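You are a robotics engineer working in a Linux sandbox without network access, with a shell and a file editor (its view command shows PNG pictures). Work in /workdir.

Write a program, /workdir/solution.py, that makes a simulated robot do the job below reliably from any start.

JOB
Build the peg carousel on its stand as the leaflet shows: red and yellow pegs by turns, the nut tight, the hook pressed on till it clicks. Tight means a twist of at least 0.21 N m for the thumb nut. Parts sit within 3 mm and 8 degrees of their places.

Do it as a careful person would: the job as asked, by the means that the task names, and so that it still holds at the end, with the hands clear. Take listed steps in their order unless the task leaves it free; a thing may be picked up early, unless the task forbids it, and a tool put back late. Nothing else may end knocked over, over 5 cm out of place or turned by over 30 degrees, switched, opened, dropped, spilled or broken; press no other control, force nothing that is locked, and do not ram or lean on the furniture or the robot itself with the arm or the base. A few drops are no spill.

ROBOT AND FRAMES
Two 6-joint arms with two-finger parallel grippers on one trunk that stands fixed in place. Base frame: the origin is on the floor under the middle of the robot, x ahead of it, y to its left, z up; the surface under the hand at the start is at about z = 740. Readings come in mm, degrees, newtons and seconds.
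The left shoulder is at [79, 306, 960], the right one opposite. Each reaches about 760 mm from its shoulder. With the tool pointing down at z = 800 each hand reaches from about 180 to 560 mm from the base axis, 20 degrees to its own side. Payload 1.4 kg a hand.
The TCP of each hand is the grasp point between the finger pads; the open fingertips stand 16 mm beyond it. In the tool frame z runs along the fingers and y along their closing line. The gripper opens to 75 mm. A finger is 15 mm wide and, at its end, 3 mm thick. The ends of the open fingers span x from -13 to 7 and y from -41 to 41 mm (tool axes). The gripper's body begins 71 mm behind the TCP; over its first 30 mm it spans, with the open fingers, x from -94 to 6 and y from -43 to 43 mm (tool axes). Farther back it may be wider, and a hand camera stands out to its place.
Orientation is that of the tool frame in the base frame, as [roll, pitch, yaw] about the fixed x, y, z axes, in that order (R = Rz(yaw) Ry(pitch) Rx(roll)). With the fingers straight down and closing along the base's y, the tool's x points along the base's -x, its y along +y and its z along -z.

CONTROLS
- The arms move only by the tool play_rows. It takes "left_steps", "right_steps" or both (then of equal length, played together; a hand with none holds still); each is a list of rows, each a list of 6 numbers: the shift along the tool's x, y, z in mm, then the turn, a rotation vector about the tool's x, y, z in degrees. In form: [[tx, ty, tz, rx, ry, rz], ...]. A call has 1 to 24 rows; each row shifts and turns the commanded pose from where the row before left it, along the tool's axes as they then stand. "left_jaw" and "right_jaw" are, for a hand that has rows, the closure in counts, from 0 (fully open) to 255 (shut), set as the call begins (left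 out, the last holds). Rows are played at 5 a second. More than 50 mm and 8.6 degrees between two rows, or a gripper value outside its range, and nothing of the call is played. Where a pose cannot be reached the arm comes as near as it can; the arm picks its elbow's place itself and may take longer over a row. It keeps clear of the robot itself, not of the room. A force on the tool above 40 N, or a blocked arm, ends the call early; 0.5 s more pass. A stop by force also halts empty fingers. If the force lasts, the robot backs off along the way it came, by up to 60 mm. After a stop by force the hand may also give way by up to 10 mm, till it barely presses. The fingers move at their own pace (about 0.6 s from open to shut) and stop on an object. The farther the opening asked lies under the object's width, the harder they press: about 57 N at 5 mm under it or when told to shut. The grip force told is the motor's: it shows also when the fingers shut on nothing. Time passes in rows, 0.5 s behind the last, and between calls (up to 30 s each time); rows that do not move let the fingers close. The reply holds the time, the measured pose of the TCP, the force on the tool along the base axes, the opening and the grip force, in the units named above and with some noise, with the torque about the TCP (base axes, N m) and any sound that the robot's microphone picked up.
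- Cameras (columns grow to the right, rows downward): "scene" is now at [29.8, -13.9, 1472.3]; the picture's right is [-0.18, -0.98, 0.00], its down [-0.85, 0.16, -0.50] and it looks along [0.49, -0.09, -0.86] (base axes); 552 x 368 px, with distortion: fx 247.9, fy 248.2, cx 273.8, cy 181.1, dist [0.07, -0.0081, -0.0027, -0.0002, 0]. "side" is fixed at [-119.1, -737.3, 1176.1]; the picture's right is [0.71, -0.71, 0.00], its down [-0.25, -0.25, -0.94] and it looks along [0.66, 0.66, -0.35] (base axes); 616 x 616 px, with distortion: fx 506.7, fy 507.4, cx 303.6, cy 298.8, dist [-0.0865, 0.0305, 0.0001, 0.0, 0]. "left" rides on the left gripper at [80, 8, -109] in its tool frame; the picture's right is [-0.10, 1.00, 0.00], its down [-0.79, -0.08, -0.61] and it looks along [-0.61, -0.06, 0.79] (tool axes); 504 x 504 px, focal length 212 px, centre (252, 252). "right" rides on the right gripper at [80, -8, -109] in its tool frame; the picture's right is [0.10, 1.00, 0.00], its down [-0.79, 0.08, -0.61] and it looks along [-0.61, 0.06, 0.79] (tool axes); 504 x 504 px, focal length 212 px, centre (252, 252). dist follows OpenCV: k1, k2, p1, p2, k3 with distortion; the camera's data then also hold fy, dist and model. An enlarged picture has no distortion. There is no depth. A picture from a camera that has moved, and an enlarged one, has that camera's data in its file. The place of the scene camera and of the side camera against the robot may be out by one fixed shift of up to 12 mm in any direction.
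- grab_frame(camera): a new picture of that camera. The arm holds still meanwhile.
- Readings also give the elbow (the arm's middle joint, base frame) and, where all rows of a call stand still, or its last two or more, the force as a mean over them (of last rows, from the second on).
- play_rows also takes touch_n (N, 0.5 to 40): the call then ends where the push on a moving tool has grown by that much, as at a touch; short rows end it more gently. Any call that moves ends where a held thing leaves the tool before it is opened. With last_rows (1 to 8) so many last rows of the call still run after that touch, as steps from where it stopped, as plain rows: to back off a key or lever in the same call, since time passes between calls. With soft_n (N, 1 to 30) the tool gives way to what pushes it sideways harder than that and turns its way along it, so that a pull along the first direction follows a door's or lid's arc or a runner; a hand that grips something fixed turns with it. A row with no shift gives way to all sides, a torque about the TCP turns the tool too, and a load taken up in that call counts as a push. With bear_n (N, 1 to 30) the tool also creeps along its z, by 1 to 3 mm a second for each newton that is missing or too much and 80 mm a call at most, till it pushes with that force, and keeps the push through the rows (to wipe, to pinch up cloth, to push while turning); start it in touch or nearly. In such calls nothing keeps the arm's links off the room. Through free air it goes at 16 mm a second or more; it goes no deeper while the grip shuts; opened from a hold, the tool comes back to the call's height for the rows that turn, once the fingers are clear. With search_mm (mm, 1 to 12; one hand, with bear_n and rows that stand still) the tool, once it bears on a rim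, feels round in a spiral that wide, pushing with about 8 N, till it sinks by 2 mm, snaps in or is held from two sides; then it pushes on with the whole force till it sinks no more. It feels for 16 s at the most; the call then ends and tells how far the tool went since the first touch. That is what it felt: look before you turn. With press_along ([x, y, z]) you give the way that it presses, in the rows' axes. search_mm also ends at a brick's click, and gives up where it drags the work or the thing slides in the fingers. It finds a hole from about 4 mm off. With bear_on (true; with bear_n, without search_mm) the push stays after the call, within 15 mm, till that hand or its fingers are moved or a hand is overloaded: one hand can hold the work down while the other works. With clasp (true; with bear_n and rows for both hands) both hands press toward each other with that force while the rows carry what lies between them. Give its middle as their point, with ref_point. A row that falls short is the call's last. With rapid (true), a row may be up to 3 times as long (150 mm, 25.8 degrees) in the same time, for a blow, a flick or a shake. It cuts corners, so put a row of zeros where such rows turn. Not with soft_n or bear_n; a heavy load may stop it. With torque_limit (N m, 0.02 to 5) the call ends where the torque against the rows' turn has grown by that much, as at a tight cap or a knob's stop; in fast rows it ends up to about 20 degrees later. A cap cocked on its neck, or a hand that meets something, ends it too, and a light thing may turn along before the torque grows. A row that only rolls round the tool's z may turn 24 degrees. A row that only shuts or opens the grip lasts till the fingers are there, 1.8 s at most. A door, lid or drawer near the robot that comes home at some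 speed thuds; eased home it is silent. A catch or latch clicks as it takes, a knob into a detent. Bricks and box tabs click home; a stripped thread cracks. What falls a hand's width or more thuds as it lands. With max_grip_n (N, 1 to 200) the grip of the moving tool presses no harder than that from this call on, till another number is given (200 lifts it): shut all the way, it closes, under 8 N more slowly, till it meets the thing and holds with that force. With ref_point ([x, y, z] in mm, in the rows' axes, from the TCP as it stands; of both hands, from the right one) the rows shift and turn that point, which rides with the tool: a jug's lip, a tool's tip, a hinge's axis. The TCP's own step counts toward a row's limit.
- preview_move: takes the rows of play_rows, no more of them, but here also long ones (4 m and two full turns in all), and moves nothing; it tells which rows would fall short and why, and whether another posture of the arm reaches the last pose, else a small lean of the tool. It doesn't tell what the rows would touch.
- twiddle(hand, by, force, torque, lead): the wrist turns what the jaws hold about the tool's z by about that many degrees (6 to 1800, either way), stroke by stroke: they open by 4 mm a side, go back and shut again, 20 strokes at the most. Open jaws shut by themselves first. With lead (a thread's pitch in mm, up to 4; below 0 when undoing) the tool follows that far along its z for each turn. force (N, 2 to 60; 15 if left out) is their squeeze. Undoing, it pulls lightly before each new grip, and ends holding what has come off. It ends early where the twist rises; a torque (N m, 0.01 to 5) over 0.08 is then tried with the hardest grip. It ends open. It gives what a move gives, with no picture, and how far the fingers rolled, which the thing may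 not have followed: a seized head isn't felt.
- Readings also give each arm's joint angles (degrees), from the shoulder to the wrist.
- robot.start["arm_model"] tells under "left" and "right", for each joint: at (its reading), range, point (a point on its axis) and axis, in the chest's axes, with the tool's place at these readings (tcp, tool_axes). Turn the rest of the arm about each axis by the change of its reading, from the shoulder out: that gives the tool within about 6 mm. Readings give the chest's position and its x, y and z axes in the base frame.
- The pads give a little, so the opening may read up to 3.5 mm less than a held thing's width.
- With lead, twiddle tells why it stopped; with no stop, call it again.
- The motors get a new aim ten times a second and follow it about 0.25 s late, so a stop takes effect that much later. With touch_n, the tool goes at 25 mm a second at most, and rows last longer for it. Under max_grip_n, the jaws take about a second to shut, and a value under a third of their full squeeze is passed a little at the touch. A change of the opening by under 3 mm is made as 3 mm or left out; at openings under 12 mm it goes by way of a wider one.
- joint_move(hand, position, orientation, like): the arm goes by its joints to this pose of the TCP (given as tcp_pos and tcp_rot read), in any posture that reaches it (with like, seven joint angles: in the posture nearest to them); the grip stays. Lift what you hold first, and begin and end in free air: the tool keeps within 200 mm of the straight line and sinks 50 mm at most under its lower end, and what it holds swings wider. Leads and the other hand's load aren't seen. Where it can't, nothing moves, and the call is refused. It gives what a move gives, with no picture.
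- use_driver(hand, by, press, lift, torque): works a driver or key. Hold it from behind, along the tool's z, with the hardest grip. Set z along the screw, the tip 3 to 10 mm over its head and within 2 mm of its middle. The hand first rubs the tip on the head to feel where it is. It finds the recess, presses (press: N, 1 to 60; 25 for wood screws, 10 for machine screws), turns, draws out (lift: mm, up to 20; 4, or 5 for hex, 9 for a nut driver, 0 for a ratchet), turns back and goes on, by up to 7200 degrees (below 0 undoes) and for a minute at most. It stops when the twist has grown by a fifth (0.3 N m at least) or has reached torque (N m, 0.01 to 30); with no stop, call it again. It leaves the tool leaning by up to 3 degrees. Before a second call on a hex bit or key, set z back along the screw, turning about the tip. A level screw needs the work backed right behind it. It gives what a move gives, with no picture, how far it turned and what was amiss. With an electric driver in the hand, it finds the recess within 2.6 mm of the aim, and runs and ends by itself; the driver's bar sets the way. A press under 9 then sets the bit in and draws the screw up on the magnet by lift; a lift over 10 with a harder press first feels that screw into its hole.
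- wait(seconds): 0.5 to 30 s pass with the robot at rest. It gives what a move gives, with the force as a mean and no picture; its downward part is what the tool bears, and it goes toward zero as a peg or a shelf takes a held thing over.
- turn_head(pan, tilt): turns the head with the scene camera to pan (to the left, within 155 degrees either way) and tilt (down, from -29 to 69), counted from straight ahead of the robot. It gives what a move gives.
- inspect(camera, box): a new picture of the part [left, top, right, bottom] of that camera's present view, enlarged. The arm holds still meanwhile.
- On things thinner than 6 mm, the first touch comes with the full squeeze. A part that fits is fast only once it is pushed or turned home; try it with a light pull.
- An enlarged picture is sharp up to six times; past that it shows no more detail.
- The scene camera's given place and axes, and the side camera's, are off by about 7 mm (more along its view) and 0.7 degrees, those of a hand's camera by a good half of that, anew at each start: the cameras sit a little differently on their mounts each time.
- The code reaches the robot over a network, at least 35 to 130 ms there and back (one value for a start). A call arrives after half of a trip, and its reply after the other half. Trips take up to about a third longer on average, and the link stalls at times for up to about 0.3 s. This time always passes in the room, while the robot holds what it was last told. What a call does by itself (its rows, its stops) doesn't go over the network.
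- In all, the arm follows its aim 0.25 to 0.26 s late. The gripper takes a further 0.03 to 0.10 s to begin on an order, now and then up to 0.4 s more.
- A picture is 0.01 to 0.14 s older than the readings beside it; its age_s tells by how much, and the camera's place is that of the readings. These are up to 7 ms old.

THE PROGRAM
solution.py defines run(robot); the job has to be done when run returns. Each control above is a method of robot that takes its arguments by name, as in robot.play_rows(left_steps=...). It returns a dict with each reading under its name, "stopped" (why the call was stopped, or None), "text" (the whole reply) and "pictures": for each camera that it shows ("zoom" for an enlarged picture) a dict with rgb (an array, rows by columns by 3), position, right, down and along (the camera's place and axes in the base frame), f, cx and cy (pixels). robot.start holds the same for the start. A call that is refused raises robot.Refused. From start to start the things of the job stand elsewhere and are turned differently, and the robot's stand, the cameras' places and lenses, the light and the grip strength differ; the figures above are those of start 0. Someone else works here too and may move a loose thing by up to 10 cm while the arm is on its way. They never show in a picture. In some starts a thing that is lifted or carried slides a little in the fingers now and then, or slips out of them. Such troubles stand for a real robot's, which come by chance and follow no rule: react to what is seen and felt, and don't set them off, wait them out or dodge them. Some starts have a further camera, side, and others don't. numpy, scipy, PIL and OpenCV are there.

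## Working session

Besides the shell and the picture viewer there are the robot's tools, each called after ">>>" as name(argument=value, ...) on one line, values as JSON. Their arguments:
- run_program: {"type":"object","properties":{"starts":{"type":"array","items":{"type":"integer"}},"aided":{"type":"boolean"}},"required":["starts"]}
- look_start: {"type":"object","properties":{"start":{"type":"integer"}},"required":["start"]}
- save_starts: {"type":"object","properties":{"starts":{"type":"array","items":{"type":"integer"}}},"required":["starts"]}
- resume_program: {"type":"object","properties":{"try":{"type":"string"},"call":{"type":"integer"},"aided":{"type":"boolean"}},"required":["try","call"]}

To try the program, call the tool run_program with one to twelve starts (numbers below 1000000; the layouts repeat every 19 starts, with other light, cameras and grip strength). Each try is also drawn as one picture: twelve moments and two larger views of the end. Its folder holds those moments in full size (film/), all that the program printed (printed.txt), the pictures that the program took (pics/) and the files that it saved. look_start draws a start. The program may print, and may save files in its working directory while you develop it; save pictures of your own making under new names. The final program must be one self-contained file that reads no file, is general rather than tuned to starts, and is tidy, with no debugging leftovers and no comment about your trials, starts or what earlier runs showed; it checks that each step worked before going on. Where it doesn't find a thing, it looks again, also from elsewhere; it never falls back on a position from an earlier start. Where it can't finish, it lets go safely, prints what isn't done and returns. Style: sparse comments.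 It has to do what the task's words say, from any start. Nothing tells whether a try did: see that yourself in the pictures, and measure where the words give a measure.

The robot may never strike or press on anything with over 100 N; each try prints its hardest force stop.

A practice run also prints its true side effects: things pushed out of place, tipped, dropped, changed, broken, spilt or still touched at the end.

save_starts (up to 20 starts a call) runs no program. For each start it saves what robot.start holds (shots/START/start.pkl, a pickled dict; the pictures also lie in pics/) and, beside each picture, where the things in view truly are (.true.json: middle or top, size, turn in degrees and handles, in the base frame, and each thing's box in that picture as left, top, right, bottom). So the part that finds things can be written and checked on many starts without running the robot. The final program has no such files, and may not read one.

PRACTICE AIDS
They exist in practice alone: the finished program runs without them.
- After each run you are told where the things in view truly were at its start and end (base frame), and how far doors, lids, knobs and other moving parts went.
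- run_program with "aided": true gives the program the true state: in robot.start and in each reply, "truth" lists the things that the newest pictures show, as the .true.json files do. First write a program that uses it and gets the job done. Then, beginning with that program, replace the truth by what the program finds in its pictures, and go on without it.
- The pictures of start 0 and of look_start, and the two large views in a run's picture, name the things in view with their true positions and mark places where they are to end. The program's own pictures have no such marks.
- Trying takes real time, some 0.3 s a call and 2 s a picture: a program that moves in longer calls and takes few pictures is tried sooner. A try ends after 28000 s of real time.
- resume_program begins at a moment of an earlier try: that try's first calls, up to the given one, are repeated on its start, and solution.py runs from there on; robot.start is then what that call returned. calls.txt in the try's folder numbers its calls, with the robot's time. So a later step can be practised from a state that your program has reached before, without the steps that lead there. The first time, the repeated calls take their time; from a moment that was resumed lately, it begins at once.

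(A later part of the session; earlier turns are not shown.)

```bash
cd /workdir; cat src/i_see.py
```

```text
# ---------------------------------------------------------------- looking and moving

PARK = {hand: np.array([side * 95, -10, 105, 80, 0, 0.0]) for hand, side in zip(HANDS, (1, -1))}
LIFTS = [np.zeros(6)] + [a * np.array(v) for a in (5, 10, 16, 24, 34) for v in ((0, -1, 0, 0.6, 0, 0), (0, -1.9, 1.5, 0.4, 0, 0))]
RISKY = 9.0
# A hand that watches looks past its fingertips.
GAZE = rot(EX, 15) @ EZ
POSTS = np.array([rot(EZ, yaw) @ rot(EY, -tilt) @ DOWN @ rot(EZ, roll) for yaw in range(0, 360, 15)
                  for tilt in range(15, 76, 15) for roll in range(-90, 91, 45)])
SEARCH_SPOTS = np.array([[x, y, 0.0] for x in (-110, 130) for y in (-380, -130, 130, 380)])


def ease(s):
    s = np.clip(s, 0, 1)
    return s * s * (3 - 2 * s)


def round_about(points, margin):
    return (np.reshape(points, (-1, 1, 3)) + block(*[(-margin, margin)] * 3)).reshape(-1, 3)


class Worker:
    """Surveys the table, looks with the hands and moves them about."""

    def __init__(self, robot):
        self.rig = Rig(robot)
        self.arms, self.mishaps = self.rig.arms, (Trouble, robot.Refused, ArithmeticError, LookupError, ValueError, cv2.error)
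        self.world = self.planner = self.scene = self.head = None
        self.last_seen, self.duds, self.streak = [], {kind: [] for kind in SHAPES}, 0
        self.frame = np.array(robot.start['pictures']['scene']['rgb'].shape[1::-1])
        self.rng = np.random.default_rng(1)

    def other(self, arm):
        return self.arms[OTHER[arm.hand]]

    def begin(self):
        for hand, arm in self.arms.items():
            arm.follow(np.linspace(arm.q, PARK[hand], 17)[1:])
        for pan, tilt in ((0, 57), (20, 52), (-20, 52), (0, 45), (0, 65)):
            self.rig.call('turn_head', pan=pan, tilt=tilt)
            wide = self.rig.picture('scene', [0, 0, *self.frame])
            with contextlib.suppress(Trouble):
                self.rig.kit = find_kit(wide)
                break
        else:
            raise Trouble('the stand is not seen')
        self.scene = View(wide, inv(self.rig.kit) @ camera_pose(wide))
        white_balance(self.scene)
        self.survey()
        for arm in self.arms.values():
            self.calibrate(arm)

    def scene_view(self):
        """An enlarged picture of the whole work area from the head."""
        wide = self.rig.picture('scene', [0, 0, *self.frame])
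        uv = View(wide, self.scene.T).pixel(block(WORK_X, WORK_Y, (TABLE_Z, 80)))
        low, high, tile = np.maximum(uv.min(0), 0), np.minimum(uv.max(0), self.frame), np.array([120, 80])
        counts = np.ceil((high - low - tile) / (tile - 15)).astype(int) + 1
        corners = [np.linspace(a, b, n).astype(int) for a, b, n in zip(low, high - tile, counts)]
        tiles = [self.rig.picture('scene', [x, y, x + tile[0], y + tile[1]]) for x in corners[0] for y in corners[1]]
        others = self.world.bodies()[2:] if self.world else []
        view = View(mosaic(wide, tiles), self.scene.T, self.scene.gains, things=others)
        white_balance(view)
        for anew in (False, True):
            if anew:
                view.T = inv(find_kit(wide)) @ camera_pose(wide)
            support = fit_camera(view, [(STAND, STILL)], others, inv(view.T)[:3, 3], [(view.T, spread(8, 1))], [10, 6, 3, 2, 2])[1]
            note('scene', '%.2f' % support)  #DBG
            if support > 0.5:
                break
        self.scene = view
        return view

    def follow_kit(self):
        """Take note if the head sees that the kit's board has been shifted."""
        corners, head = rectangle(MAT_X, MAT_Y, 0), inv(self.rig.kit) @ self.head
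        rays = apply(inv(self.scene.T), corners) @ head[:3, :3].T
        seen = head[:3, 3] - rays * head[2, 3] / rays[:, 2:]
        note('board', (seen - corners)[:, :2].ravel())  #DBG
        if np.linalg.norm(seen - corners, axis=1).max() > 3:
            a, b = corners - corners.mean(0), seen - seen.mean(0)
            R = rot(EZ, np.degrees(np.arctan2(np.cross(a, b)[:, 2].sum(), (a * b).sum())))
            self.rig.kit = self.rig.kit @ pose(R, seen.mean(0) - R @ corners.mean(0))
            self.world.move_kit(self.rig.kit)
            for arm in self.arms.values():
                arm.cal.P[6:8, 6:8] += np.diag([25.0, 25.0])

    def survey(self):
        """Park the hands, check what is built and find all loose parts."""
        for arm in self.arms.values():
            self.park(arm)
        view = self.scene_view()
        if self.world is None:
            self.world, self.head = World(self.rig.kit, find_clutter(view)), self.rig.kit @ view.T
            self.planner = Planner(self.arms, self.world)
        self.follow_kit()
        world = self.world
        others = [b for b in world.built() if b[0] is not HUB]
        T, _, support = fit_body([view], HUB, world.hub, [(STILL, spread([1.5, 1.5, 0.05], [0.05, 0.05, 4]))], [8, 4, 2], others)
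        note('hub', to_vec(T), support)  #DBG
        if support[0] > 0.4:
            world.move_hub(T)
        doubtful = [p for p in world.parts if p.place and not p.fast and not self.shows(view, p)]
        before, world.parts = [p for p in world.parts if not p.place], [p for p in world.parts if p.place]
        self.find_loose(view, before)
        if doubtful:
            for part in doubtful:
                self.check(part)
            before += [p for p in doubtful if not p.place]
            world.parts = [p for p in world.parts if p.place]
            self.find_loose(view, before)
        note('survey', [(p.kind, p.centre.round().tolist(), len(p.rivals)) for p in world.parts if not p.place], view=view, bodies=world.bodies())  #DBG

    def find_loose(self, view, before):
        world, hidden = self.world, out_of_bounds(view, self.world.clutter)
        for kind, count in COUNTS.items():
            old, count = [p for p in before if p.kind == kind], count - sum(p.kind == kind for p in world.parts)
            found = find_parts(view, kind, count, world.bodies(), hidden, [p.lay for p in old], self.duds[kind])
            for part in found:
                part.moves = max((p.moves for p in old if np.linalg.norm(apply(p.lay, p.shape.centre) - part.centre) < 25), default=0)
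            # What the head doesn't see may be hidden, and is taken to be there till a hand has looked.
            unseen = [p for p in old if p.T is not None and all(np.linalg.norm(p.centre - new.centre) > 25 for new in found)
                      and not any(same_pose(kind, p.T, T) for T in self.duds[kind])]
            world.parts += (found + unseen)[:count]
        self.last_seen = before + self.last_seen

    def peek(self, spot):
        """Bring a hand to where it looks at a spot. Returns that hand, or None."""
        arm = self.arms[HANDS[int(apply(self.rig.kit, spot)[1] < 0)]]
        for tilt, roll in itertools.product((-15, 0, 15, 30), self.rng.permutation([-50, 0, 50])):
            q = self.outlook(arm, spot, 220, tilt, roll)
            if q is not None:
                self.park(self.other(arm))
                arm.jaw(75)
                self.travel(arm, q)
                self.look(arm)
                return arm
        return None

    def search(self, kinds):
        """Look with the hands for parts that the head doesn't see, first where one was last. Returns whether one was found."""
        world = self.world
        spots = [apply(p.lay, p.shape.centre) for p in self.last_seen if p.kind in kinds]
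        vacant = [spot for n, spot in enumerate(spots) if all(np.linalg.norm(spot - other) > 40 for other in spots[:n])]
        for spot in vacant[:3] + list(self.rng.permutation(SEARCH_SPOTS)):
            arm = self.peek(spot)
            if not arm:
                continue
            view = self.hand_view(arm, [92, 92, 412, 412])
            hidden = out_of_bounds(view, world.clutter)
            found = [part for kind in kinds for part in
                     find_parts(view, kind, COUNTS[kind] - sum(p.kind == kind for p in world.parts), world.bodies(), hidden,
                                [p.lay for p in self.last_seen if p.kind == kind][:6], self.duds[kind])
                     if balanced(*part.body, world.bodies())]
            note('search', spot.round(), [(p.kind, p.centre.round().tolist()) for p in found], view=view, bodies=[p.body for p in found])  #DBG
            if found:
                world.parts += found
                return True
        for kind in kinds:
            self.duds[kind].clear()
        return False

    def shows(self, view, part):
        """Whether the head sees a part in its place."""
        T, _, support = fit_body([view], part.shape, part.T, [(part.T, spread(1.5, 3))], [5, 2.5], self.world.bodies(part))
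        off = np.linalg.norm(view.pixel(apply(T, part.shape.corners)) - view.pixel(apply(part.T, part.shape.corners)), axis=1).max()
        note('shows', part.place, '%.1f px' % off, support)  #DBG
        return support[0] > 0.45 and off < 5

    def check(self, part):
        """Look at a built part with both hands."""
        eyes, across = [], ORIGIN
        for arm in self.arms.values():
            if self.watch(arm, apply(part.T, SKINS[part.shape][::20]), self.world.bodies(part), across):
                eyes.append(arm)
                across = part.centre - (arm.tool() @ arm.mount)[:3, 3]
        self.sits(part, eyes)
        for arm in eyes:
            self.park(arm)

    def caught(self, kind, T):
        """Whether the stud has hold of a part at a pose, so that lifting it would take the carousel along."""
        x, y, z = apply(inv(self.world.hub), T[:3, 3])
        return np.hypot(x, y) < 6 and (kind == 'nut' or kind == 'hook' and self.rig.clicks > 0) and -4 < z - STACK[kind] < 13

    def sits(self, part, eyes):
        """Whether a part sits in its place, as some hands see it. If not, it counts as loose again."""
        views = self.anchored(eyes, part.place, apply(part.T, part.shape.corners), [part.body], part)
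        support, T, _ = self.locate(views, part.shape, part.T, doubt_of([1.5, 1.5, 2.5], 3), lambda _: self.world.bodies(part))
        off = offset_from(T, part.T, part.shape.centre)
        if part.kind not in ('arm', *PEGS):
            off[5] = 0
        note('sits', part.place, '%.2f' % support, off, views=views, bodies=[(part.shape, T)])  #DBG
        play = 1.4 if part.kind in (*PEGS, 'hook', 'nut') else 1.0
        if support > 0.5 and np.linalg.norm(off[:3]) < 2.0 * play and np.linalg.norm(off[3:]) < 5 * play:
            return True
        if self.caught(part.kind, T) and (support > 0.5 or part.fast):
            return True
        part.place, part.fast = None, False
        if support > 0.5:
            part.T = part.lay = T
        return False

    def socket(self, place):
        """The part that takes a peg, or None."""
        return next((p for p in self.world.parts if place and place[0] in PEGS and p.place == ('arm', place[1])), None)

    def anchored(self, eyes, place, points, hiding, *without):
        """Enlarged views of some points and of what bears a place, with their cameras put right against that."""
        world, base = self.world, self.socket(place)
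        if not place:
            return [self.zoom(arm, round_about(points, 10)) for arm in eyes]
        if base:
            shape, T, doubt = base.shape, base.T, doubt_of([0.7, 1.0, 0.4], [0.4, 0.4, 1.0], base.T)
        else:
            shape, T, doubt = HUB, world.hub, doubt_of([0.8, 0.8, 0.1], [0.1, 0.1, 2.0])
        views = [self.zoom(arm, round_about(np.r_[points, apply(T, shape.corners)], 6)) for arm in eyes]
        hiding = hiding + [b for b in world.bodies(base, *without) if b[0] is not HUB or base]
        support, X, fits = self.locate(views, shape, T, doubt, lambda _: hiding, 1.3)
        note('anchor', '%.2f' % support, offset_from(X, T, shape.centre), *[('%.2f %.1f' % f[1:], offset_from(f[0], X, shape.centre)[:3]) for f in fits])  #DBG
        if support > 0.4:
            for view, (seen, met, shown) in zip(views, fits):
                if met > 0.42 and shown > 0.3:
                    view.T = X @ inv(seen) @ view.T
            if base:
                base.T = X
            else:
                world.move_hub(X)
        return views

    def locate(self, views, shape, T, doubt, hiding, error=0.25):
        """The pose near T that suits all views best. Returns its edge support, the pose and each view's own fit."""
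        views, best = [view.shaded(shape.solids[0].colour) for view in views], (-NEVER, 0.0, T, [])
        for attempt in range(14 * bool(views)):
            jolt = self.rng.multivariate_normal(np.zeros(6), doubt) * (attempt >= len(views)) * (1 + attempt / 10)
            first = attempt % len(views)
            X, fits = fuse(views[first:] + views[:first], shape, T, doubt * (1 + 2 * jolt.any()),
                           nudged(T, jolt, apply(T, shape.centre)), hiding, error)
            fits, off = [fits[view] for view in views], offset_from(X, T, shape.centre)
            support, shown = np.array([fit[1:] for fit in fits]).T
            worth = shown @ (support - 0.4) - 0.004 * off @ np.linalg.solve(doubt, off)
            if worth > best[0] + 0.02:
                best = (worth, shown @ support / max(shown.sum(), 0.5), X, fits)
                weakest = support[shown > 0.3].min(initial=1)
            if weakest > 0.75 - attempt / 60:
                break
        return best[1:]

    def refit(self, part, views, info):
        """Fit a part's pose anew, if the views show it well enough."""
        views, px = [view.shaded(COLOURS[part.kind]) for view in views], window(views[-1], part.centre, 1)[2]
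        T, _, support = fit_body(views, part.shape, part.T, [(part.T, info)],
                                 np.clip(np.array([4, 2, 1]) * px, 2.5, 20), self.world.bodies(part))
        note('refit', part.kind, support, offset_from(T, part.T, part.shape.centre), view=views[-1], bodies=[(part.shape, T)])  #DBG
        if support[0] > 0.4:
            part.T = T
        return support[0] > 0.4

    # ---- hand cameras

    def hand_view(self, arm, box=None):
        other, held = self.other(arm), [(a.held.shape, a.load()) for a in self.arms.values() if a.held]
        return View(self.rig.picture(arm.hand, box), arm.tool() @ arm.mount, arm.gains, gripper_bodies(inv(arm.mount), arm.width),
                    gripper_bodies(other.tool(), other.width) + [(CAMERA, other.tool())], self.world.bodies() + held)

    def zoom(self, arm, points):
        """An enlarged picture of some points."""
        f, middle, full = arm.lens
        C = apply(inv(arm.tool() @ arm.mount), points)
        uv = np.clip(f * C[:, :2] / np.maximum(C[:, 2:], 1) + middle, 0, full)
        size = int(np.clip(np.ptp(uv, axis=0).max() + 8, full / 5, full))
        corner = np.clip((uv.min(0) + uv.max(0) - size) / 2, 0, full - size).astype(int)
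        return self.hand_view(arm, [*corner, *(corner + size)])

    def look(self, arm):
        """Find where a hand truly is from the stand in its picture. Returns whether enough of that was in view."""
        kit, world = self.rig.kit, self.world
        covariance = arm.cal.expect(arm.q, kit)
        view = self.hand_view(arm)
        arm.gains = white_balance(view)
        expected, sigma, tcp = view.T, np.sqrt(np.diag(covariance)), inv(arm.mount)[:3, 3]
        doubt = view.f * (np.linalg.norm(sigma[:3]) / 200 + np.radians(np.linalg.norm(sigma[3:])))
        reaches = [r for r in (22, 14, 9) if r < 2 * doubt] + [6, 4, 2.5]
        other, best = self.other(arm), (0.0, 0.0, None, None)
        blind = list(view.blind)  #DBG
        hiding = [p.body for p in world.loose()] + ([(other.held.shape, other.load())] if other.held else [])
        view.blind += [(arm.held.shape, inv(arm.grip @ arm.mount))] if arm.held else []
        for attempt in range(16):
            if attempt in (1, 5):
                covariance = arm.cal.expect(arm.q, kit, 2.0 if attempt == 1 else 4.0)
                reaches = [16, 10, 6, 4, 2.5] if attempt == 1 else [28, 18, 12, 6, 4, 2.5]
            jolt = self.rng.multivariate_normal(np.zeros(6), covariance) * (attempt > 1) * (1 + 0.05 * attempt)
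            view.T = nudged(expected, jolt, arm.tool()[:3, 3])
            info, support, count = fit_camera(view, world.built(), hiding, tcp, [(expected, np.linalg.inv(covariance))], reaches)
            off = offset_from(view.T, expected, tcp)
            worth = support - 0.003 * max(off @ np.linalg.solve(covariance, off) - 12, 0)
            if count > 40 and worth > best[0] - 0.02 * (attempt in (1, 5)):
                best = (worth, support, view.T, info)
            if best[0] > 0.68 or doubt < 12 and (count < 30 or attempt > 3 and (best[0] > 0.55 or count < 100)):
                break
        if best[0] > 0.5:
            arm.cal.learn(arm.q, kit, best[2] @ inv(arm.mount), best[3])
        view.T, view.blind = arm.tool() @ arm.mount, blind  #DBG
        note('look', arm.hand, 'sup %.2f %.2f n %d tries %d doubt %.0f' % (best[0], best[1], count, attempt, doubt), offset_from(view.T, expected, tcp), view=view, bodies=world.bodies())  #DBG
        if best[0] < 0.4 and count > 150:
            raise Trouble(f'the {arm.hand} camera does not find the stand')
        return best[0] > 0.5

    def fit_mount(self, arm):
        """The edge support and the camera's place on the hand, as the fingers in its picture have it."""
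        view = self.hand_view(arm, [162, 162, 342, 342])
        view.T, view.blind, view.others, view.things = arm.mount, [], [], []
        grey = view.image.mean(2)
        view.maps[DARK] = ramp(grey, *(np.percentile(grey, [60, 8]) @ [[0.7, 0.3], [0.3, 0.7]])).astype(np.float32)
        fingers, doubt, best = gripper_bodies(STILL, arm.width)[1:], np.array([2.5, 3, 5.5]), (0.0, arm.mount)
        for attempt in range(14):
            view.T = arm.mount @ pose(None, self.rng.normal(0, doubt) * (attempt > 0))
            support = fit_camera(view, fingers, [], ORIGIN, [(arm.mount, spread(doubt, 0.3, arm.mount))], [32, 24, 14, 8, 4, 3])[1]
            best = max(best, (support, view.T), key=lambda b: b[0])
            if best[0] > 0.86 - 0.02 * attempt and best[0] > 0.72:
                break
        view.T = best[1]  #DBG
        note('mount', arm.hand, to_vec(inv(arm.mount) @ view.T), '%.2f' % best[0], attempt, view=view, bodies=fingers)  #DBG
        return best

    def outlook(self, arm, spot, distance, tilt, roll=0.0):
        """The joints at which a hand's camera looks at a spot, or None."""
        way = spot - apply(inv(self.rig.kit), ARM_BASE[arm.hand])
        R = rot(EZ, np.degrees(np.arctan2(way[1], way[0]))) @ rot(EY, -tilt) @ DOWN @ rot(EZ, roll)
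        q, margin = arm.joints(pose(R, spot - R @ arm.mount[:3, 2] * distance))
        return q if margin > 3 and self.room(arm, q[None])[0] > 14 else None

    def calibrate(self, arm):
        side = 1 if arm.hand == 'left' else -1
        if arm.width < 74:
            arm.jaw(75)
        best = (0.0, arm.mount)
        for x, y, tilt in ((-70, 510, -5), (-120, 500, -15), (20, 520, 0), (-70, 560, 10), (190, 250, 5), (-100, 200, 0), (0, 300, 10)):
            q = self.outlook(arm, np.array([x, side * y, TABLE_Z]), 190, tilt)
            if q is not None and best[0] < 0.72:
                self.travel(arm, q)
                best = max(best, self.fit_mount(arm), key=lambda b: b[0])
        arm.mount = best[1]
        located = 0
        for y, distance, tilt, roll in ((40, 230, 5, 0), (130, 190, 25, 60), (130, 190, 10, -60), (0, 170, 30, 0), (200, 200, 0, 0), (0, 260, 15, 0)):
            q = self.outlook(arm, np.array([-30, side * y, 40]), distance, tilt, roll)
            if q is not None and located < 3:
                with contextlib.suppress(Trouble):
                    self.travel(arm, q)
                    located += self.look(arm)
        if not located:
            raise Trouble(f'the {arm.hand} camera does not find the stand')
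        self.park(arm)

    def watch(self, arm, points, hiding, across):
        """Bring a free hand to where it sees some points from the side, crosswise to a way. Returns whether it could."""
        rays = POSTS @ arm.mount[:3, :3] @ GAZE
        n = np.repeat(np.flatnonzero((rays[:, 2] < -0.22) & (rays[:, 2] > -0.75)), 3)
        rays, distance = rays[n], np.resize([280.0, 360, 450], len(n))
        eyes = points.mean(0) - rays * distance[:, None]
        q, margin = arm.joints(pose(POSTS[n], eyes - POSTS[n] @ arm.mount[:3, 3]))
        cost = (distance / 250 + 8 * (rays[:, 2] + 0.42) ** 2 + 2.5 * (unit(rays * [1, 1, 0]) @ unit(across * [1, 1, 0])) ** 2
                + np.exp(-np.maximum(margin, 0) / 10) + np.abs(q - arm.q).max(1) / 200)
        links = link_points(arm.hand, q)[:, 2:]
        fine = (margin > 6) & ((links[..., 0] > 230) | (np.abs(links[..., 1]) > 280)).all(1)
        order = [n for n in np.argsort(cost) if fine[n]][:250]
        other, ranked = self.other(arm), []
        hiding = hiding + gripper_bodies(other.tool(), other.width) + [(CAMERA, other.tool())]
        for n in np.array(order)[self.room(arm, q[order]) > 19][:70] if order else ():
            if len(ranked) < 3 or cost[n] < min(ranked)[0]:
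                hidden = [shape.hides(apply(inv(T), points), apply(inv(T), eyes[n]), 0) for shape, T in hiding]
                hidden += [solid.hides(points, eyes[n]) for solid in self.world.clutter]
                ranked.append((cost[n] + 5 * np.any(hidden, 0).mean(), n))
        for _, n in sorted(ranked)[:3]:
            note('watch', arm.hand, '%.1f %.1f' % (_, cost[n]), rays[n], distance[n], unit(across))  #DBG
            with contextlib.suppress(Trouble):
                self.travel(arm, q[n])
                self.look(arm)
                return True
        return False

    # ---- free motion

    def room(self, arm, path):
        """The room that a hand and its load have at joint positions."""
        T, cloud, other = arm.tool(path), self.world.cloud(), self.other(arm)
        cloud = np.r_[cloud, gripper_cloud(other.tool(), other.width)]
        if other.held:
            cloud = np.r_[cloud, cloud_of([(other.held.shape, other.load())], 2.0)]
        room = [gripper_room(T, arm.width, cloud), floor_room(T, arm.width), self.world.wrist_room(arm.hand, path),
                arms_apart(arm.hand, path, other.q)]
        if arm.held:
            X = T @ inv(arm.grip)
            P = apply(X, arm.held.shape.corners)
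            room += [part_room(arm.held.kind, X, cloud), (P[..., 2] - floor_height(P)).min(1)]
        return np.min(room, 0)

    def escapes(self, arm, q):
        """Straight ways from joint positions to where there is more room, the best first."""
        T, steps = arm.tool(q), np.arange(0, 99, 7.0)
        ways = np.r_[[EZ if arm.held else -T[:3, 2], -T[:3, 2]], EXITS, unit(COMPASS - 0.2 * EZ)]
        paths, margin = arm.joints(shifted(np.tile(T, (len(ways), len(steps), 1, 1)), ways[:, None] * steps[:, None]))
        room = self.room(arm, paths.reshape(-1, 6)).reshape(margin.shape)
        tightest = np.minimum.accumulate(np.where(margin > min(margin[0, 0], 0) - 0.5, room, -NEVER), 1)
        worth = np.minimum(room, 30) - steps / 20 - np.maximum(min(room[0, 0], 12) - tightest, 0)
        worth[tightest < min(room[0, 0] - 1.5, 4)] = -NEVER
        worth[:, 0], found = -NEVER, []
        worth[0] += 6
        while len(found) < 2 and worth.max() > min(room[0, 0], 30):
            n, last = np.unravel_index(worth.argmax(), worth.shape)
            found.append(paths[n, :last + 1])
            worth[angle(ways, ways[n]) < 45] = -NEVER
        return found

    def wriggles(self, arm, q):
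        """A way round corners from joint positions up into the open, if there is one."""
        shifts = np.moveaxis(np.mgrid[-13:14, -13:14, -2:13], 0, -1) * 7.0
        paths, margin = arm.joints(shifted(np.tile(arm.tool(q), (*shifts.shape[:3], 1, 1)), shifts))
        cell, room = (13, 13, 2), np.full(margin.shape, -NEVER)
        fine = margin >= min(margin[cell], 0)
        room[fine] = self.room(arm, paths[fine])
        price = np.where(room > min(room[cell] - 0.5, 2), 1 + np.maximum(9 - room, 0) ** 2 / 4, NEVER)
        left = np.where((room > 14) & (shifts[..., 2] == shifts[..., 2].max()), 0, NEVER)
        for _ in range(50):
            left = np.minimum(left, minimum_filter(left, 3, mode='nearest') + price)
        path, steps = [q], np.mgrid[-1:2, -1:2, -1:2].reshape(3, -1).T
        while 0 < left[cell] < NEVER:
            near = np.clip(steps + cell, 0, np.array(left.shape) - 1)
            cell = tuple(near[left[tuple(near.T)].argmin()])
            path += [(path[-1] + paths[cell]) / 2, paths[cell]]
        return [np.array(path)] * (len(path) > 1)

    def way(self, arm, start, goal):
        """The joint path with the least lift that has room, and by how much it falls short of that."""
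        s = np.linspace(0, 1, 160)[:, None]
        best = (NEVER, None)
        for lift in LIFTS:
            along = ease((s - 0.12) / 0.76) if lift.any() else s
            path = start + (goal - start) * along + lift * ease(np.minimum(s, 1 - s) / 0.3)
            path = np.clip(path, np.minimum(LOW, np.minimum(start, goal)), np.maximum(HIGH, np.maximum(start, goal)))
            T = fk(arm.hand, path)
            step = to_vec(inv(T[:-1]) @ T[1:])
            length = np.r_[0, np.cumsum(np.maximum(np.linalg.norm(step[:, :3], axis=1), 5.5 * np.linalg.norm(step[:, 3:], axis=1)))]

            def at(distances):
                return np.array([np.interp(distances, length, joint) for joint in path.T]).T

            d = np.linspace(0, length[-1], int(length[-1] / 12) + 2)
            room = self.room(arm, at(d))
            wanted = np.minimum(14, np.minimum(room[0] + 0.2 * d, room[-1] + 0.2 * d[::-1]) - 1.5)
            short = (wanted - room).max() + RISKY * (room < np.minimum(wanted, 4) - 1.5).any()
            if short < best[0]:
                count = int(length[-1] / 30) + 3
                u = np.arange(1, count + 1) / count
                best = (short, at(length[-1] * (0.45 * u + 0.55 * ease(u))))
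            if short <= 0:
                break
        return best

    def route(self, arm, goal, ends):
        """Like way, but with the ends that a method finds, and if need be through a posture high over the table."""
        outs, ins = (ends(arm, q) + [q[None]] for q in (arm.q, goal))

        def easiest(pairs):
            found = (NEVER, None)
            for out, into in pairs:
                if found[0] > 0:
                    short, path = self.way(arm, out[-1], into[-1])
                    found = min(found, (short, np.r_[out[1:], path, into[-2::-1]]), key=lambda f: f[0])
            return found

        best = easiest(itertools.product(outs, ins))
        for middle in ((0.0, 95.0, 60.0), (-20.0, 110.0, 60.0), (10.0, 60.0, 70.0), (0.0, 60.0, 30.0)):
            via = np.r_[(arm.q[0] + goal[0]) / 2, middle, 0, (arm.q[5] + goal[5]) / 2][None]
            if best[0] > 0 and self.room(arm, via)[0] > 14:
                first, second = easiest((out, via) for out in outs), easiest((via, into) for into in ins)
                best = min(best, (max(first[0], second[0]), np.r_[first[1], second[1]]), key=lambda b: b[0])
        return best

    def travel(self, arm, goal):
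        if np.abs(goal - arm.q).max() < 0.3:
            return
        if (goal < LOW - 3).any() or (goal > HIGH + 3).any():
            raise Trouble('a pose is out of reach')
        short, path = self.way(arm, arm.q, goal)
        for enough, ends in ((0, self.escapes), (RISKY, self.wriggles)):
            if short > enough:
                short, path = min((short, path), self.route(arm, goal, ends), key=lambda b: b[0])
        note('travel', arm.hand, len(path), '%.1f' % short, goal.round())  #DBG
        if short > RISKY + 2 * np.clip(self.streak - 1, 0, 8):
            raise Trouble('no free way')
        path = np.r_[[arm.q], path, path[-1:]]
        try:
            arm.follow(path[1:])
            if np.abs(arm.q - np.clip(goal, LOW, HIGH)).max() > 4:
                raise Trouble(f'the {arm.hand} hand is held back')
        except Trouble:
            reached = max(np.abs(path - arm.q).sum(1).argmin(), 1)
            arm.follow(path[max(reached - 2, 0):reached][::-1])
            raise

    def park(self, arm):
        """Take a hand away from the work; if the other one is in its way, that goes first."""
        if np.abs(arm.q - PARK[arm.hand]).max() > 4:
            try:
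                self.travel(arm, PARK[arm.hand])
            except Trouble:
                for one in (self.other(arm), arm):
                    self.travel(one, PARK[one.hand])
```

```bash
cd /workdir; cat src/j_skill.py src/c_model.py
```

```text
# ---------------------------------------------------------------- taking parts up and putting them down

GRIP_FORCE, DRAG_FORCE = 40, 4.0
ROLLS = [turned(STILL, rot(EX, a), SHAPES['arm'].solids[0].centre) for a in (180, 90, -90)]
UPTURN = ROLLS[0]
OUTLOOKS = np.array([rot(EZ, yaw) @ rot(EY, -tilt) @ DOWN @ rot(EZ, roll) for yaw in range(0, 360, 20)
                     for tilt in (0, 20, 40, 60) for roll in range(-150, 181 if tilt else -149, 30)])


def centred(grip, planned):
    """A grip as the closing fingers leave it: square to them and in their middle."""
    R = swing(grip[:3, 1], planned[:3, 1]) @ grip[:3, :3]
    return pose(R, grip[:3, 3] + planned[:3, 1] * (planned[:3, 1] @ (planned[:3, 3] - grip[:3, 3])))


def squared(grip):
    """The two grips that may come of closing on an arm's bar across its corners, with their grades."""
    middle, closing = SHAPES['arm'].solids[0].centre, grip[:3, 1]
    return [(turned(grip, swing(closing, axis * np.sign(axis @ closing)), middle), grade)
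            for axis, grade in ((EY, SURE), (EZ, INTERIM))]


class Handler(Worker):
    """Takes parts up, passes them on, slides them and puts them down."""

    @contextlib.contextmanager
    def trying(self, arm, T):
        """Plans shun a tool pose at which a step ends in trouble."""
        try:
            yield
        except Trouble:
            self.planner.failed[arm.hand].append(T)
            raise

    def in_sight(self, arm, part, T, shunned):
        """How well a hand's camera shows a part from a tool pose, from 0 to 1, given lines of sight that were no good."""
        P, eye = apply(part.T, SKINS[part.shape][::8]), (T @ arm.mount)[:3, 3]
        bodies, sight = self.world.bodies(part) + gripper_bodies(T, arm.width), unit(eye - part.centre)
        hidden = np.any([shape.hides(apply(inv(X), P), apply(inv(X), eye), 0) for shape, X in bodies], 0)
        end_on = [part.T[:3, 0], -part.T[:3, 0]] * (part.kind == 'arm')
        return (1 - hidden.mean()) * ramp(sight[2], 0.0, 0.4) * np.prod([ramp(angle(sight, way), 15, 45) for way in shunned + end_on])

    def vantage(self, arm, part, shunned):
        """The joints from which a hand sees a part much better than it does now, or None."""
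        now = self.in_sight(arm, part, arm.tool(), shunned)
        note('in sight', '%.2f' % now)  #DBG
        if now > 0.6:
            return None
        T = np.concatenate([pose(OUTLOOKS, part.centre - OUTLOOKS @ apply(arm.mount, far * GAZE)) for far in (215, 280)])
        q, margin = arm.joints(T)
        k = np.flatnonzero(margin > 6)
        k = k[np.argsort(np.abs(q[k] - arm.q).sum(1))[:200]]
        k = k[self.room(arm, q[k]) > 16][:90] if len(k) else k
        worth = [self.in_sight(arm, part, T[n], shunned) - np.abs(q[n] - arm.q).sum() / 1000 - 0.1 * (n >= len(OUTLOOKS)) for n in k]
        return q[k[np.argmax(worth)]] if max(worth, default=0) > now + 0.05 else None

    def examine(self, arm, part):
        """Look closely at a loose part, from elsewhere if it doesn't show well from where the hand is."""
        home, shunned = arm.q, []
        for _ in range(2):
            better = self.vantage(arm, part, shunned)
            if better is not None:
                self.travel(arm, better)
            self.look(arm)
            if self.fit_lying(part, self.zoom(arm, round_about(apply(part.T, part.shape.corners), 14))):
                break
            shunned.append(unit((arm.tool() @ arm.mount)[:3, 3] - part.centre))
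        else:
            self.duds[part.kind].append(part.T)
            raise Trouble(f'a {part.kind} is not where it was')
        if np.abs(arm.q - home).max() > 1:
            self.travel(arm, home)
            self.look(arm)

    def fit_lying(self, part, view):
        """Find how a loose part lies from a close view. Returns whether it is there."""
        kind, others, colour = part.kind, self.world.bodies(part), COLOURS[part.kind]
        alike = [(shape, T) for shape, T in others if (shape.colour == colour).any()]
        weight = evidence(view, colour, masked(view, alike + [(shape, view.T @ T) for shape, T in view.blind]))
        shaded, least_support = view.shaded(colour), 0.4 if kind == 'nut' else 0.48

        def fitted(starts, likely, settle=True):
            return [judged(shaded, kind, weight, T, others, likely, settle) for T in starts]

        def plausible(fit):
            return fit[1] + fit[2] > 0.7 and fit[2] > least_support

        def rank(fit):
            return fit[0] * (0.2 + fit[2]) * (1 if plausible(fit) else 0.8)

        fits = fitted([part.T], 1.0) + fitted([part.T], 0.95, False) + fitted(part.rivals, 0.9)
        _, _, support, T = max(fits, key=rank)
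        if support < 0.78 or not balanced(part.shape, T, others) or kind == 'arm' and tab_shows(view, T, others):
            sight = unit(part.centre - self.scene.T[:3, 3])
            ways = [sight] + [way for way in part.T[:3, :3].T if abs(way[2]) < 0.7]
            fits += fitted([shifted(part.T, way * far) for way in ways for far in (-18, -8, 8, 18)], 0.85)
            fits += fitted([shifted(part.T, sight * far) for far in (-10, 10)], 0.8, False)
            fits += fitted(guesses(view, kind, weight, view.pixel(part.centre))[:6], 0.85)
            rolled = [T] + [T @ roll for roll in ROLLS if kind == 'arm']
            fits += fitted(rolled[1:], 0.9) + fitted([levelled(kind, X) for X in rolled], 0.95)
            T = max(fits, key=rank)[3]
            fits += fitted([shifted(X, X[:3, 0] * far) for X in (T, levelled(kind, T)) for far in range(-12, 13, 6)], 0.92)
        best = max(fits, key=rank)
        note('examine', kind, 'mean %.2f sup %.2f' % best[1:3], np.argmax([rank(f) for f in fits]), offset_from(best[3], part.T, part.shape.centre), view=view, bodies=[(part.shape, best[3])])  #DBG
        if plausible(best):
            part.T = part.lay = nearest_twin(kind, best[3], part.T)
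            part.rivals = []
        return plausible(best)

    def between_fingers(self, arm, part):
        """Whether a part still lies as it did, now that the open fingers stand round it."""
        view, others = self.hand_view(arm, [132, 132, 372, 372]), self.world.bodies(part)
        shown, whole = (visible_edges(view, part.shape, part.T, hiding, 9999)[1].sum() for hiding in (others, ()))
        grazing = unit(view.T[:3, 3] - part.centre)[2] < 0.25
        return shown < max(0.5 * whole, 12) or self.refit(part, [view], spread(1.5, 2)) or grazing

    def approach(self, arm, T, opening):
        """Bring a hand to where it looks at a tool pose, with the other hand out of the way."""
        self.park(self.other(arm))
        if abs(arm.width - opening) > 5:
            arm.jaw(opening)
        self.travel(arm, arm.joints(backed(T, LOOK_BACK))[0])

    def close_on(self, arm, T, grasps, g, opening):
        """Shut the fingers on a part that is at pose T."""
        if grasps.grade[g] == ROUGH:
            arm.jaw(0, 6)
        arm.jaw(0, GRIP_FORCE)
        note('grip', 'width %.1f of %.1f' % (arm.width, grasps.width[g]), offset_from(arm.tool(), T @ grasps.T[g], ORIGIN))  #DBG
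        if not -4.5 - 3 * (grasps.grade[g] == ROUGH) < arm.width - grasps.width[g] < 4 or arm.width < 3:
            arm.jaw(opening)
            arm.line(backed(arm.tool(), LOOK_BACK))
            raise Trouble('the fingers missed a part')
        arm.grip, arm.grade = centred(inv(T) @ arm.tool(), grasps.T[g]), grasps.grade[g]

    def pick(self, part, leg):
        """Take a part up. Returns False if it lies otherwise than the plan had it."""
        arm, grasps, cloud = self.arms[leg.hand], GRASPS[part.kind], self.world.cloud(part)
        grasp, width = grasps.T[leg.g], grasps.width[[leg.g]]
        planned = part.T @ grasp
        with self.trying(arm, planned):
            self.approach(arm, planned, min(width[0] + 34, 75))
            self.examine(arm, part)
            if self.caught(part.kind, part.T):
                part.place, part.fast = (part.kind, 0), part.kind == 'hook'
                return False
            T = part.T @ grasp
            T = shifted(T, EZ * np.clip(0.8 - floor_room(T[None], width + OPENINGS[0])[0], 0, 2.0))
            far, turn = gap(planned, T)
            (cost,), (opening,) = self.planner.access(T[None], width, cloud)
            lift, = self.planner.lifts(part, T[None], width, cloud)
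            if far > 8 or turn > 12 or cost == NEVER or not lift.any() or arm.joints(np.array([T, shifted(T, lift)]))[1].min() < -0.5:
                note('replan', '%.1f %.1f' % (far, turn), cost, lift)  #DBG
                self.planner.failed[arm.hand].append(planned)
                return False
            arm.jaw(opening)
            arm.line(backed(T, 30), step=8)
            arm.line(T, step=5)
            off = arm.settle(T, near=(1.0, 1.0, 0.8), lean=1.2, tries=12)
            note('at', '%.1f' % off, offset_from(arm.tool(), T, ORIGIN), arm.force)  #DBG
            if off > 3.2 or not self.between_fingers(arm, part):
                arm.line(backed(arm.tool(), LOOK_BACK), step=8)
                raise Trouble(f'the fingers do not get round a {part.kind}')
            self.close_on(arm, part.T, grasps, leg.g, opening)
            # Too wide a grip on a hanging peg has the rack in it as well.
            for rise in (2, 4):
                if part.kind in PEGS and hanging(part.T) and arm.width > width[0] + 0.3:
                    arm.jaw(opening)
                    arm.settle(shifted(T, rise * EZ), near=(1.0, 1.0, 0.6), lean=1.2, tries=6)
                    self.close_on(arm, part.T, grasps, leg.g, opening)
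            arm.held, part.T, part.lay, self.rig.clicks = part, None, part.T, 0
            part.moves += 1
            self.lift(arm, lift)
            self.see_held(arm)
            part.lay = shifted(arm.load(), -lift)
        return True

    def lift(self, arm, shift):
        """Lift the gripped part. If it doesn't come, it is let go where it was."""
        start, part, width = arm.tool(), arm.held, arm.width
        for share in (15 / np.linalg.norm(shift), 1):
            goal = shifted(start, share * shift)
            with contextlib.suppress(Trouble):
                arm.line(goal, step=5)
            note('lift', offset_from(arm.tool(), goal, ORIGIN), arm.force)  #DBG
            short = gap(arm.tool(), goal)[0]
            if short > 20 or short > 6 and arm.force[2] < -6:
                with contextlib.suppress(Trouble):
                    arm.line(start if arm.width > width - 3 else arm.tool(), step=5)
                self.release(arm, part.lay)
                raise Trouble(f'a {part.kind} does not come up')

    def see_held(self, arm, views=None):
        """Find how the part sits in the fingers. Returns whether it was seen."""
        part, tool = arm.held, arm.tool()
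        if arm.width < 3:
            raise Trouble(f'a {part.kind} slipped out')
        views = views or [self.zoom(arm, round_about(apply(arm.load(), part.shape.corners), 12))]
        doubt = doubt_of([2.5, 1.2, 2.5], [1.5, 5, 1.5], tool)
        grips = squared(arm.grip) if arm.grade == ROUGH and arm.width < 12.6 else [(arm.grip, arm.grade)]
        if part.kind == 'hook' or grips[0][1] == ROUGH:
            spin = np.r_[ORIGIN, 8 * arm.load()[:3, 2 if part.kind == 'hook' else 0]]
            doubt += np.outer(spin, spin)

        def near(T, scale):
            return self.locate(views, part.shape, T, scale * doubt, lambda _: self.world.bodies())

        fits = [(*near(tool @ inv(grip), 1), grade) for grip, grade in grips]
        support, T, seen, grade = max(fits, key=lambda fit: fit[0])
        if support < 0.58:
            slid = near(T, 8)
            fits.append(slid)  #DBG
            if slid[0] > support + 0.08:
                support, T, seen = slid
        # From above, an arm that lies on its back looks much like one that doesn't.
        if part.kind == 'arm' and min((met for _, met, shown in seen if shown > 0.3), default=0) < 0.68:
            upturned = near(T @ UPTURN, 3)
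            fits.append(upturned)  #DBG
            if upturned[0] > max(support + 0.08, 0.6):
                (support, T, seen), part.lay = upturned, part.lay @ UPTURN
        note('held', part.kind, ['%.2f' % f[0] for f in fits], to_vec(inv(tool) @ T @ arm.grip), *['%.2f %.1f' % f[1:] for f in seen], views=views, bodies=[(part.shape, T)])  #DBG
        if support > 0.4:
            arm.grip, arm.grade = inv(T) @ tool, grade
        return support > 0.4

    def hand_over(self, giver, leg):
        """Pass the held part to the other hand. Returns the hand that has it then."""
        taker, part = self.other(giver), giver.held
        grasps, g = GRASPS[part.kind], leg.detail
        opening = grasps.width[g] + 14
        self.park(taker)
        with self.trying(taker, leg.target @ grasps.T[g]):
            self.travel(giver, giver.joints(leg.target @ giver.grip)[0])
            self.look(giver)
            self.see_held(giver)
            T = giver.load()
            taker.jaw(opening + 20)
            self.travel(taker, taker.joints(backed(T @ grasps.T[g], LOOK_BACK))[0])
            self.look(taker)
            for back, doubt in ((22, doubt_of(3.5, 3)), (0, doubt_of(2, 2))):
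                near = self.zoom(taker, round_about(apply(T, part.shape.corners), 10))
                near.others = []
                support, X, _ = self.locate([near], part.shape, T, doubt, lambda X: gripper_bodies(X @ giver.grip, giver.width))
                note('offer', '%.2f' % support, offset_from(X, T, part.shape.centre), view=near, bodies=[(part.shape, X)] + gripper_bodies(X @ giver.grip, giver.width))  #DBG
                if support < 0.35 or giver.width < 3:
                    taker.line(backed(taker.tool(), 30))
                    self.planner.failed[taker.hand].append(leg.target @ grasps.T[g])
                    self.park(taker)
                    self.see_held(giver)
                    return giver
                T = X
                taker.jaw(opening)
                taker.line(backed(T @ grasps.T[g], back), step=5)
            taker.settle(T @ grasps.T[g], near=(1.2, 1.2, 1.2), lean=1.5, tries=8)
            self.close_on(taker, T, grasps, g, opening)
        giver.jaw(giver.width + 12)
        giver.held, taker.held, part.passed = None, part, True
        giver.line(backed(giver.tool(), LOOK_BACK), step=7)
        self.park(giver)
        self.see_held(taker)
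        return taker

    def release(self, arm, T, place=None):
        part = arm.held
        arm.jaw(arm.width + 9)
        part.T, part.lay, part.place, part.passed, arm.held = T, T, place, False, None
        arm.line(backed(arm.tool(), LOOK_BACK - 10), step=7)

    def put_down(self, arm, target):
        """Lay the held part on the mat. Returns False if its grip won't do for that."""
        kind, planned = arm.held.kind, target @ arm.grip
        self.park(self.other(arm))
        with self.trying(arm, planned):
            self.travel(arm, arm.joints(shifted(planned, EZ * 30))[0])
            self.look(arm)
            self.see_held(arm)
            T = shifted(target, EZ * 0.5) @ arm.grip
            T = shifted(T, EZ * max(-floor_room(T[None], arm.width + 9)[0], 0))
            if gap(planned, T)[1] > 12 or arm.joints(T)[1] < -2:
                note('poor grip', gap(planned, T), arm.joints(T)[1])  #DBG
                return False
            arm.line(T, step=4)
            self.release(arm, target)
        if not steady(kind, target):
            self.survey()
        return True

    def slide(self, part, hand, T, shift):
        """Slide a part with the tips of the shut fingers, which first touch it at pose T."""
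        arm, touch, pushing = self.arms[hand], inv(part.T) @ T, part.kind != 'cover'
        run_up = -RUN_UP * unit(shift) if pushing else 3 * EZ
        self.planner.failed[hand].append(T)
        part.moves += 1
        self.approach(arm, shifted(T, run_up), 40)
        self.examine(arm, part)
        moved = (apply(part.T @ touch, TIP * EZ) - apply(T, TIP * EZ)) * [1, 1, not pushing]
        # Between fixed things the fingers keep to their planned line.
        if stroke_room(shifted(T, moved)[None], run_up, shift, self.world.cloud(part))[0] < 2:
            aside = moved - (moved @ unit(shift)) * unit(shift)
            if np.linalg.norm(aside) > 3:
                return
            moved -= aside
        if np.linalg.norm(moved) > 12 or gap(part.T @ touch, T)[1] > 25 and pushing:
            return
        T = shifted(T, moved)
        arm.jaw(0, 10)
        arm.line(backed(shifted(T, run_up), 12), step=7)
        arm.line(shifted(T, run_up), step=4)
        arm.settle(shifted(T, run_up), TIP * EZ, near=(1.2, 1.2, 0.8), lean=1.5, tries=4)
        along = np.r_[np.zeros(3), np.linspace(0, 1, int(np.linalg.norm(shift) / 4) + 2)]
        path = arm.joints(shifted(np.array([T] * len(along)), along[:, None] * shift))[0]
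        arm.follow([q + arm.lead(q, TIP * EZ, -EZ * DRAG_FORCE * min(n / 3, not pushing)) for n, q in enumerate(path)],
                   free=False, touch_n=15)
        note('slid', offset_from(arm.tool(), shifted(T, shift), TIP * EZ), arm.force)  #DBG
        arm.line(shifted(arm.tool(), -3 * unit(shift) if pushing else 6 * EZ), step=3)
        arm.line(backed(arm.tool(), LOOK_BACK), step=7)
        part.T = part.lay = shifted(part.T, shift)
        self.survey()


# ---------------------------------------------------------------- the kit (mm)
# Kit frame: on the mat's top under the stud, x toward the leaflet, z up.

TABLE_Z, MAT_X, MAT_Y = -9.0, (-185.9, 141.8), (-387.5, 387.5)
HUB_TOP, STUD_TOP, SOCKET_RADIUS = 61.5, 111.5, 29.0
RACK_X, RACK_Y, RACK_TOP = (-55.0, -125.0), (-355.0, -185.0), 55.7
SPOKES = [30 + 60 * k for k in range(6)]
HEX = 1 / np.cos(np.pi / 6)


def make_stand():
    wood = [lathe([(49.5 * HEX, 36), (49.5 * HEX, 45.5)], 6), lathe([(25, 0), (25, 36)]),
            lathe([(3.55, 0), (3.55, 7.1)], 12, at=(20, -200))]
    for a in SPOKES:
        wood += [lathe([(7, 0), (7, 61)], 20, at=(rot(EZ, a) @ EX * 92)[:2]),
                 block((44.4, 49.5), (-17, 17), (45.5, 53.5)) @ rot(EZ, a).T]
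    wood += [block((-154.5, 115), (y - 4, y + 4), (0, 12.9)) for y in (240.1, 295.1)]
    for x in RACK_X:
        wood += [block((x + s * 6.7, x + s * 11), RACK_Y, (47.3, RACK_TOP)) for s in (-1, 1)]
        wood += [block((x - 10.6, x + 10.6), (y, y + s * 8), (0, 47.3)) for y, s in zip(RACK_Y, (1, -1))]
    return Shape([Solid(p, WOOD) for p in wood], [(rectangle(MAT_X, MAT_Y, 0), MAT)], step=2, halo=0)


def make_hub():
    sockets = [(rectangle((20.8, 37.2), (-4.2, 4.2), HUB_TOP) @ rot(EZ, a).T, PLAIN) for a in SPOKES]
    stud = lathe([(4.9, HUB_TOP), (4.9, STUD_TOP - 1.3), (3.9, STUD_TOP)])
    return Shape([Solid(lathe([(43 * HEX, 45.5), (43 * HEX, HUB_TOP)], 6), TEAL), Solid(stud, WHITE, crease=60)],
                 sockets, step=1, halo=0)


def make_arm():
    """x runs from the tab's middle to the eye, z = 0 is the bar's underside."""
    tab = np.r_[block((-7.7, 7.7), (-3.9, 3.9), (-9.6, 0)), rectangle((-6.9, 6.9), (-3.1, 3.1), -10.4)]
    return Shape([Solid(rounded_block((-10, 82.6), (-6, 6), (0, 11.6), 0.8), WHITE, crease=50),
                  Solid(tab, WHITE, crease=50), Solid(block((104.8, 109), (-6, 6), (0, 8)), WHITE),
                  *(Solid(block((80, 109), (s * 6, s * 10.8), (0, 8)), WHITE) for s in (-1, 1))], step=1)


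def make_peg(colour):
    """z = 0 is the head's underside; the legs are wide along x."""
    legs = np.concatenate([rectangle((-a, a), (-b, b), z) for a, b, z in
                           ((8.5, 5, 0), (8.5, 5, -20), (7.5, 5, -40.5), (3.6, 3.6, -50.2))])
    return Shape([Solid(rounded_block((-8.5, 8.5), (-10.5, 10.5), (0, 14), 1.7), colour, crease=50),
                  Solid(legs, colour)], step=1)


def make_cover():
    return Shape([Solid(lathe([(46, 0), (46, 3.2)], 48), TEAL), Solid(lathe([(15, 3.2), (15, 15.3)], 32), TEAL)],
                 [(circle(5.4, 15.3), PLAIN)], step=1)


def make_nut():
    return Shape([Solid(lathe([(14.5, 0), (14.5, 10.7)], 48), BLACK)], [(circle(6.14, 10.7), PLAIN)], step=0.7)


def make_hook():
    a = np.radians(np.linspace(-50, 200, 11))
    path = np.r_[[[0, 22.5], [0, 29.3]], np.c_[19.8 * np.cos(a), 55.1 + 19.8 * np.sin(a)]]
    return Shape([Solid(lathe([(10, 0), (10, 17.5), (5, 22.5)]), TEAL)] + wire(path, 3.65, TEAL),
                 [(circle(5.4, 0)[::-1], PLAIN)], step=1)


STAND, HUB = make_stand(), make_hub()
SHAPES = {'arm': make_arm(), 'red': make_peg(RED), 'yellow': make_peg(YELLOW), 'cover': make_cover(),
          'nut': make_nut(), 'hook': make_hook()}


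# ---------------------------------------------------------------- the gripper (tool frame)

def make_finger(side):
    """One finger with its pad at y = 0."""
    rows = [(TIP, 7, -5, 0, 2.8), (-11, 6.7, -28, 0.4, 7.8), (-41, 6.5, -64, 5, 20.5)]
    rings = [rectangle((a, b), (side * c, side * d), z) for z, a, b, c, d in rows]
    rings.append(block((6.5, -94), (side * 5, side * 25), (-49, -62)))
    return Shape([Solid(np.r_[a, b], DARK, drawn=n < 2) for n, (a, b) in enumerate(zip(rings, rings[1:]))], halo=1.5)


TIP = 15.6
FINGERS = {side: make_finger(side) for side in (-1, 1)}
PALM = Shape([Solid(block((-90, 7), (-43, 43), (-86, -59)), DARK),
              Solid(lathe([(32, -215), (32, -86)], 12, at=(-44, 0)), DARK)], halo=1.5)
CAMERA = Shape([Solid(block((-13, 13), (-21, 21), (-28, 0)) @ rot(EY, -37.6).T + [80, 0, -109], DARK),
                Solid(np.r_[block((-20, -10), (-14, 14), (-135, -105)), block((85, 95), (-14, 14), (-140, -118))], DARK)], halo=3)


def gripper_bodies(T, width):
    return [(PALM, T)] + [(FINGERS[s], T @ pose(None, [0, s * width / 2, 0])) for s in (-1, 1)]
```

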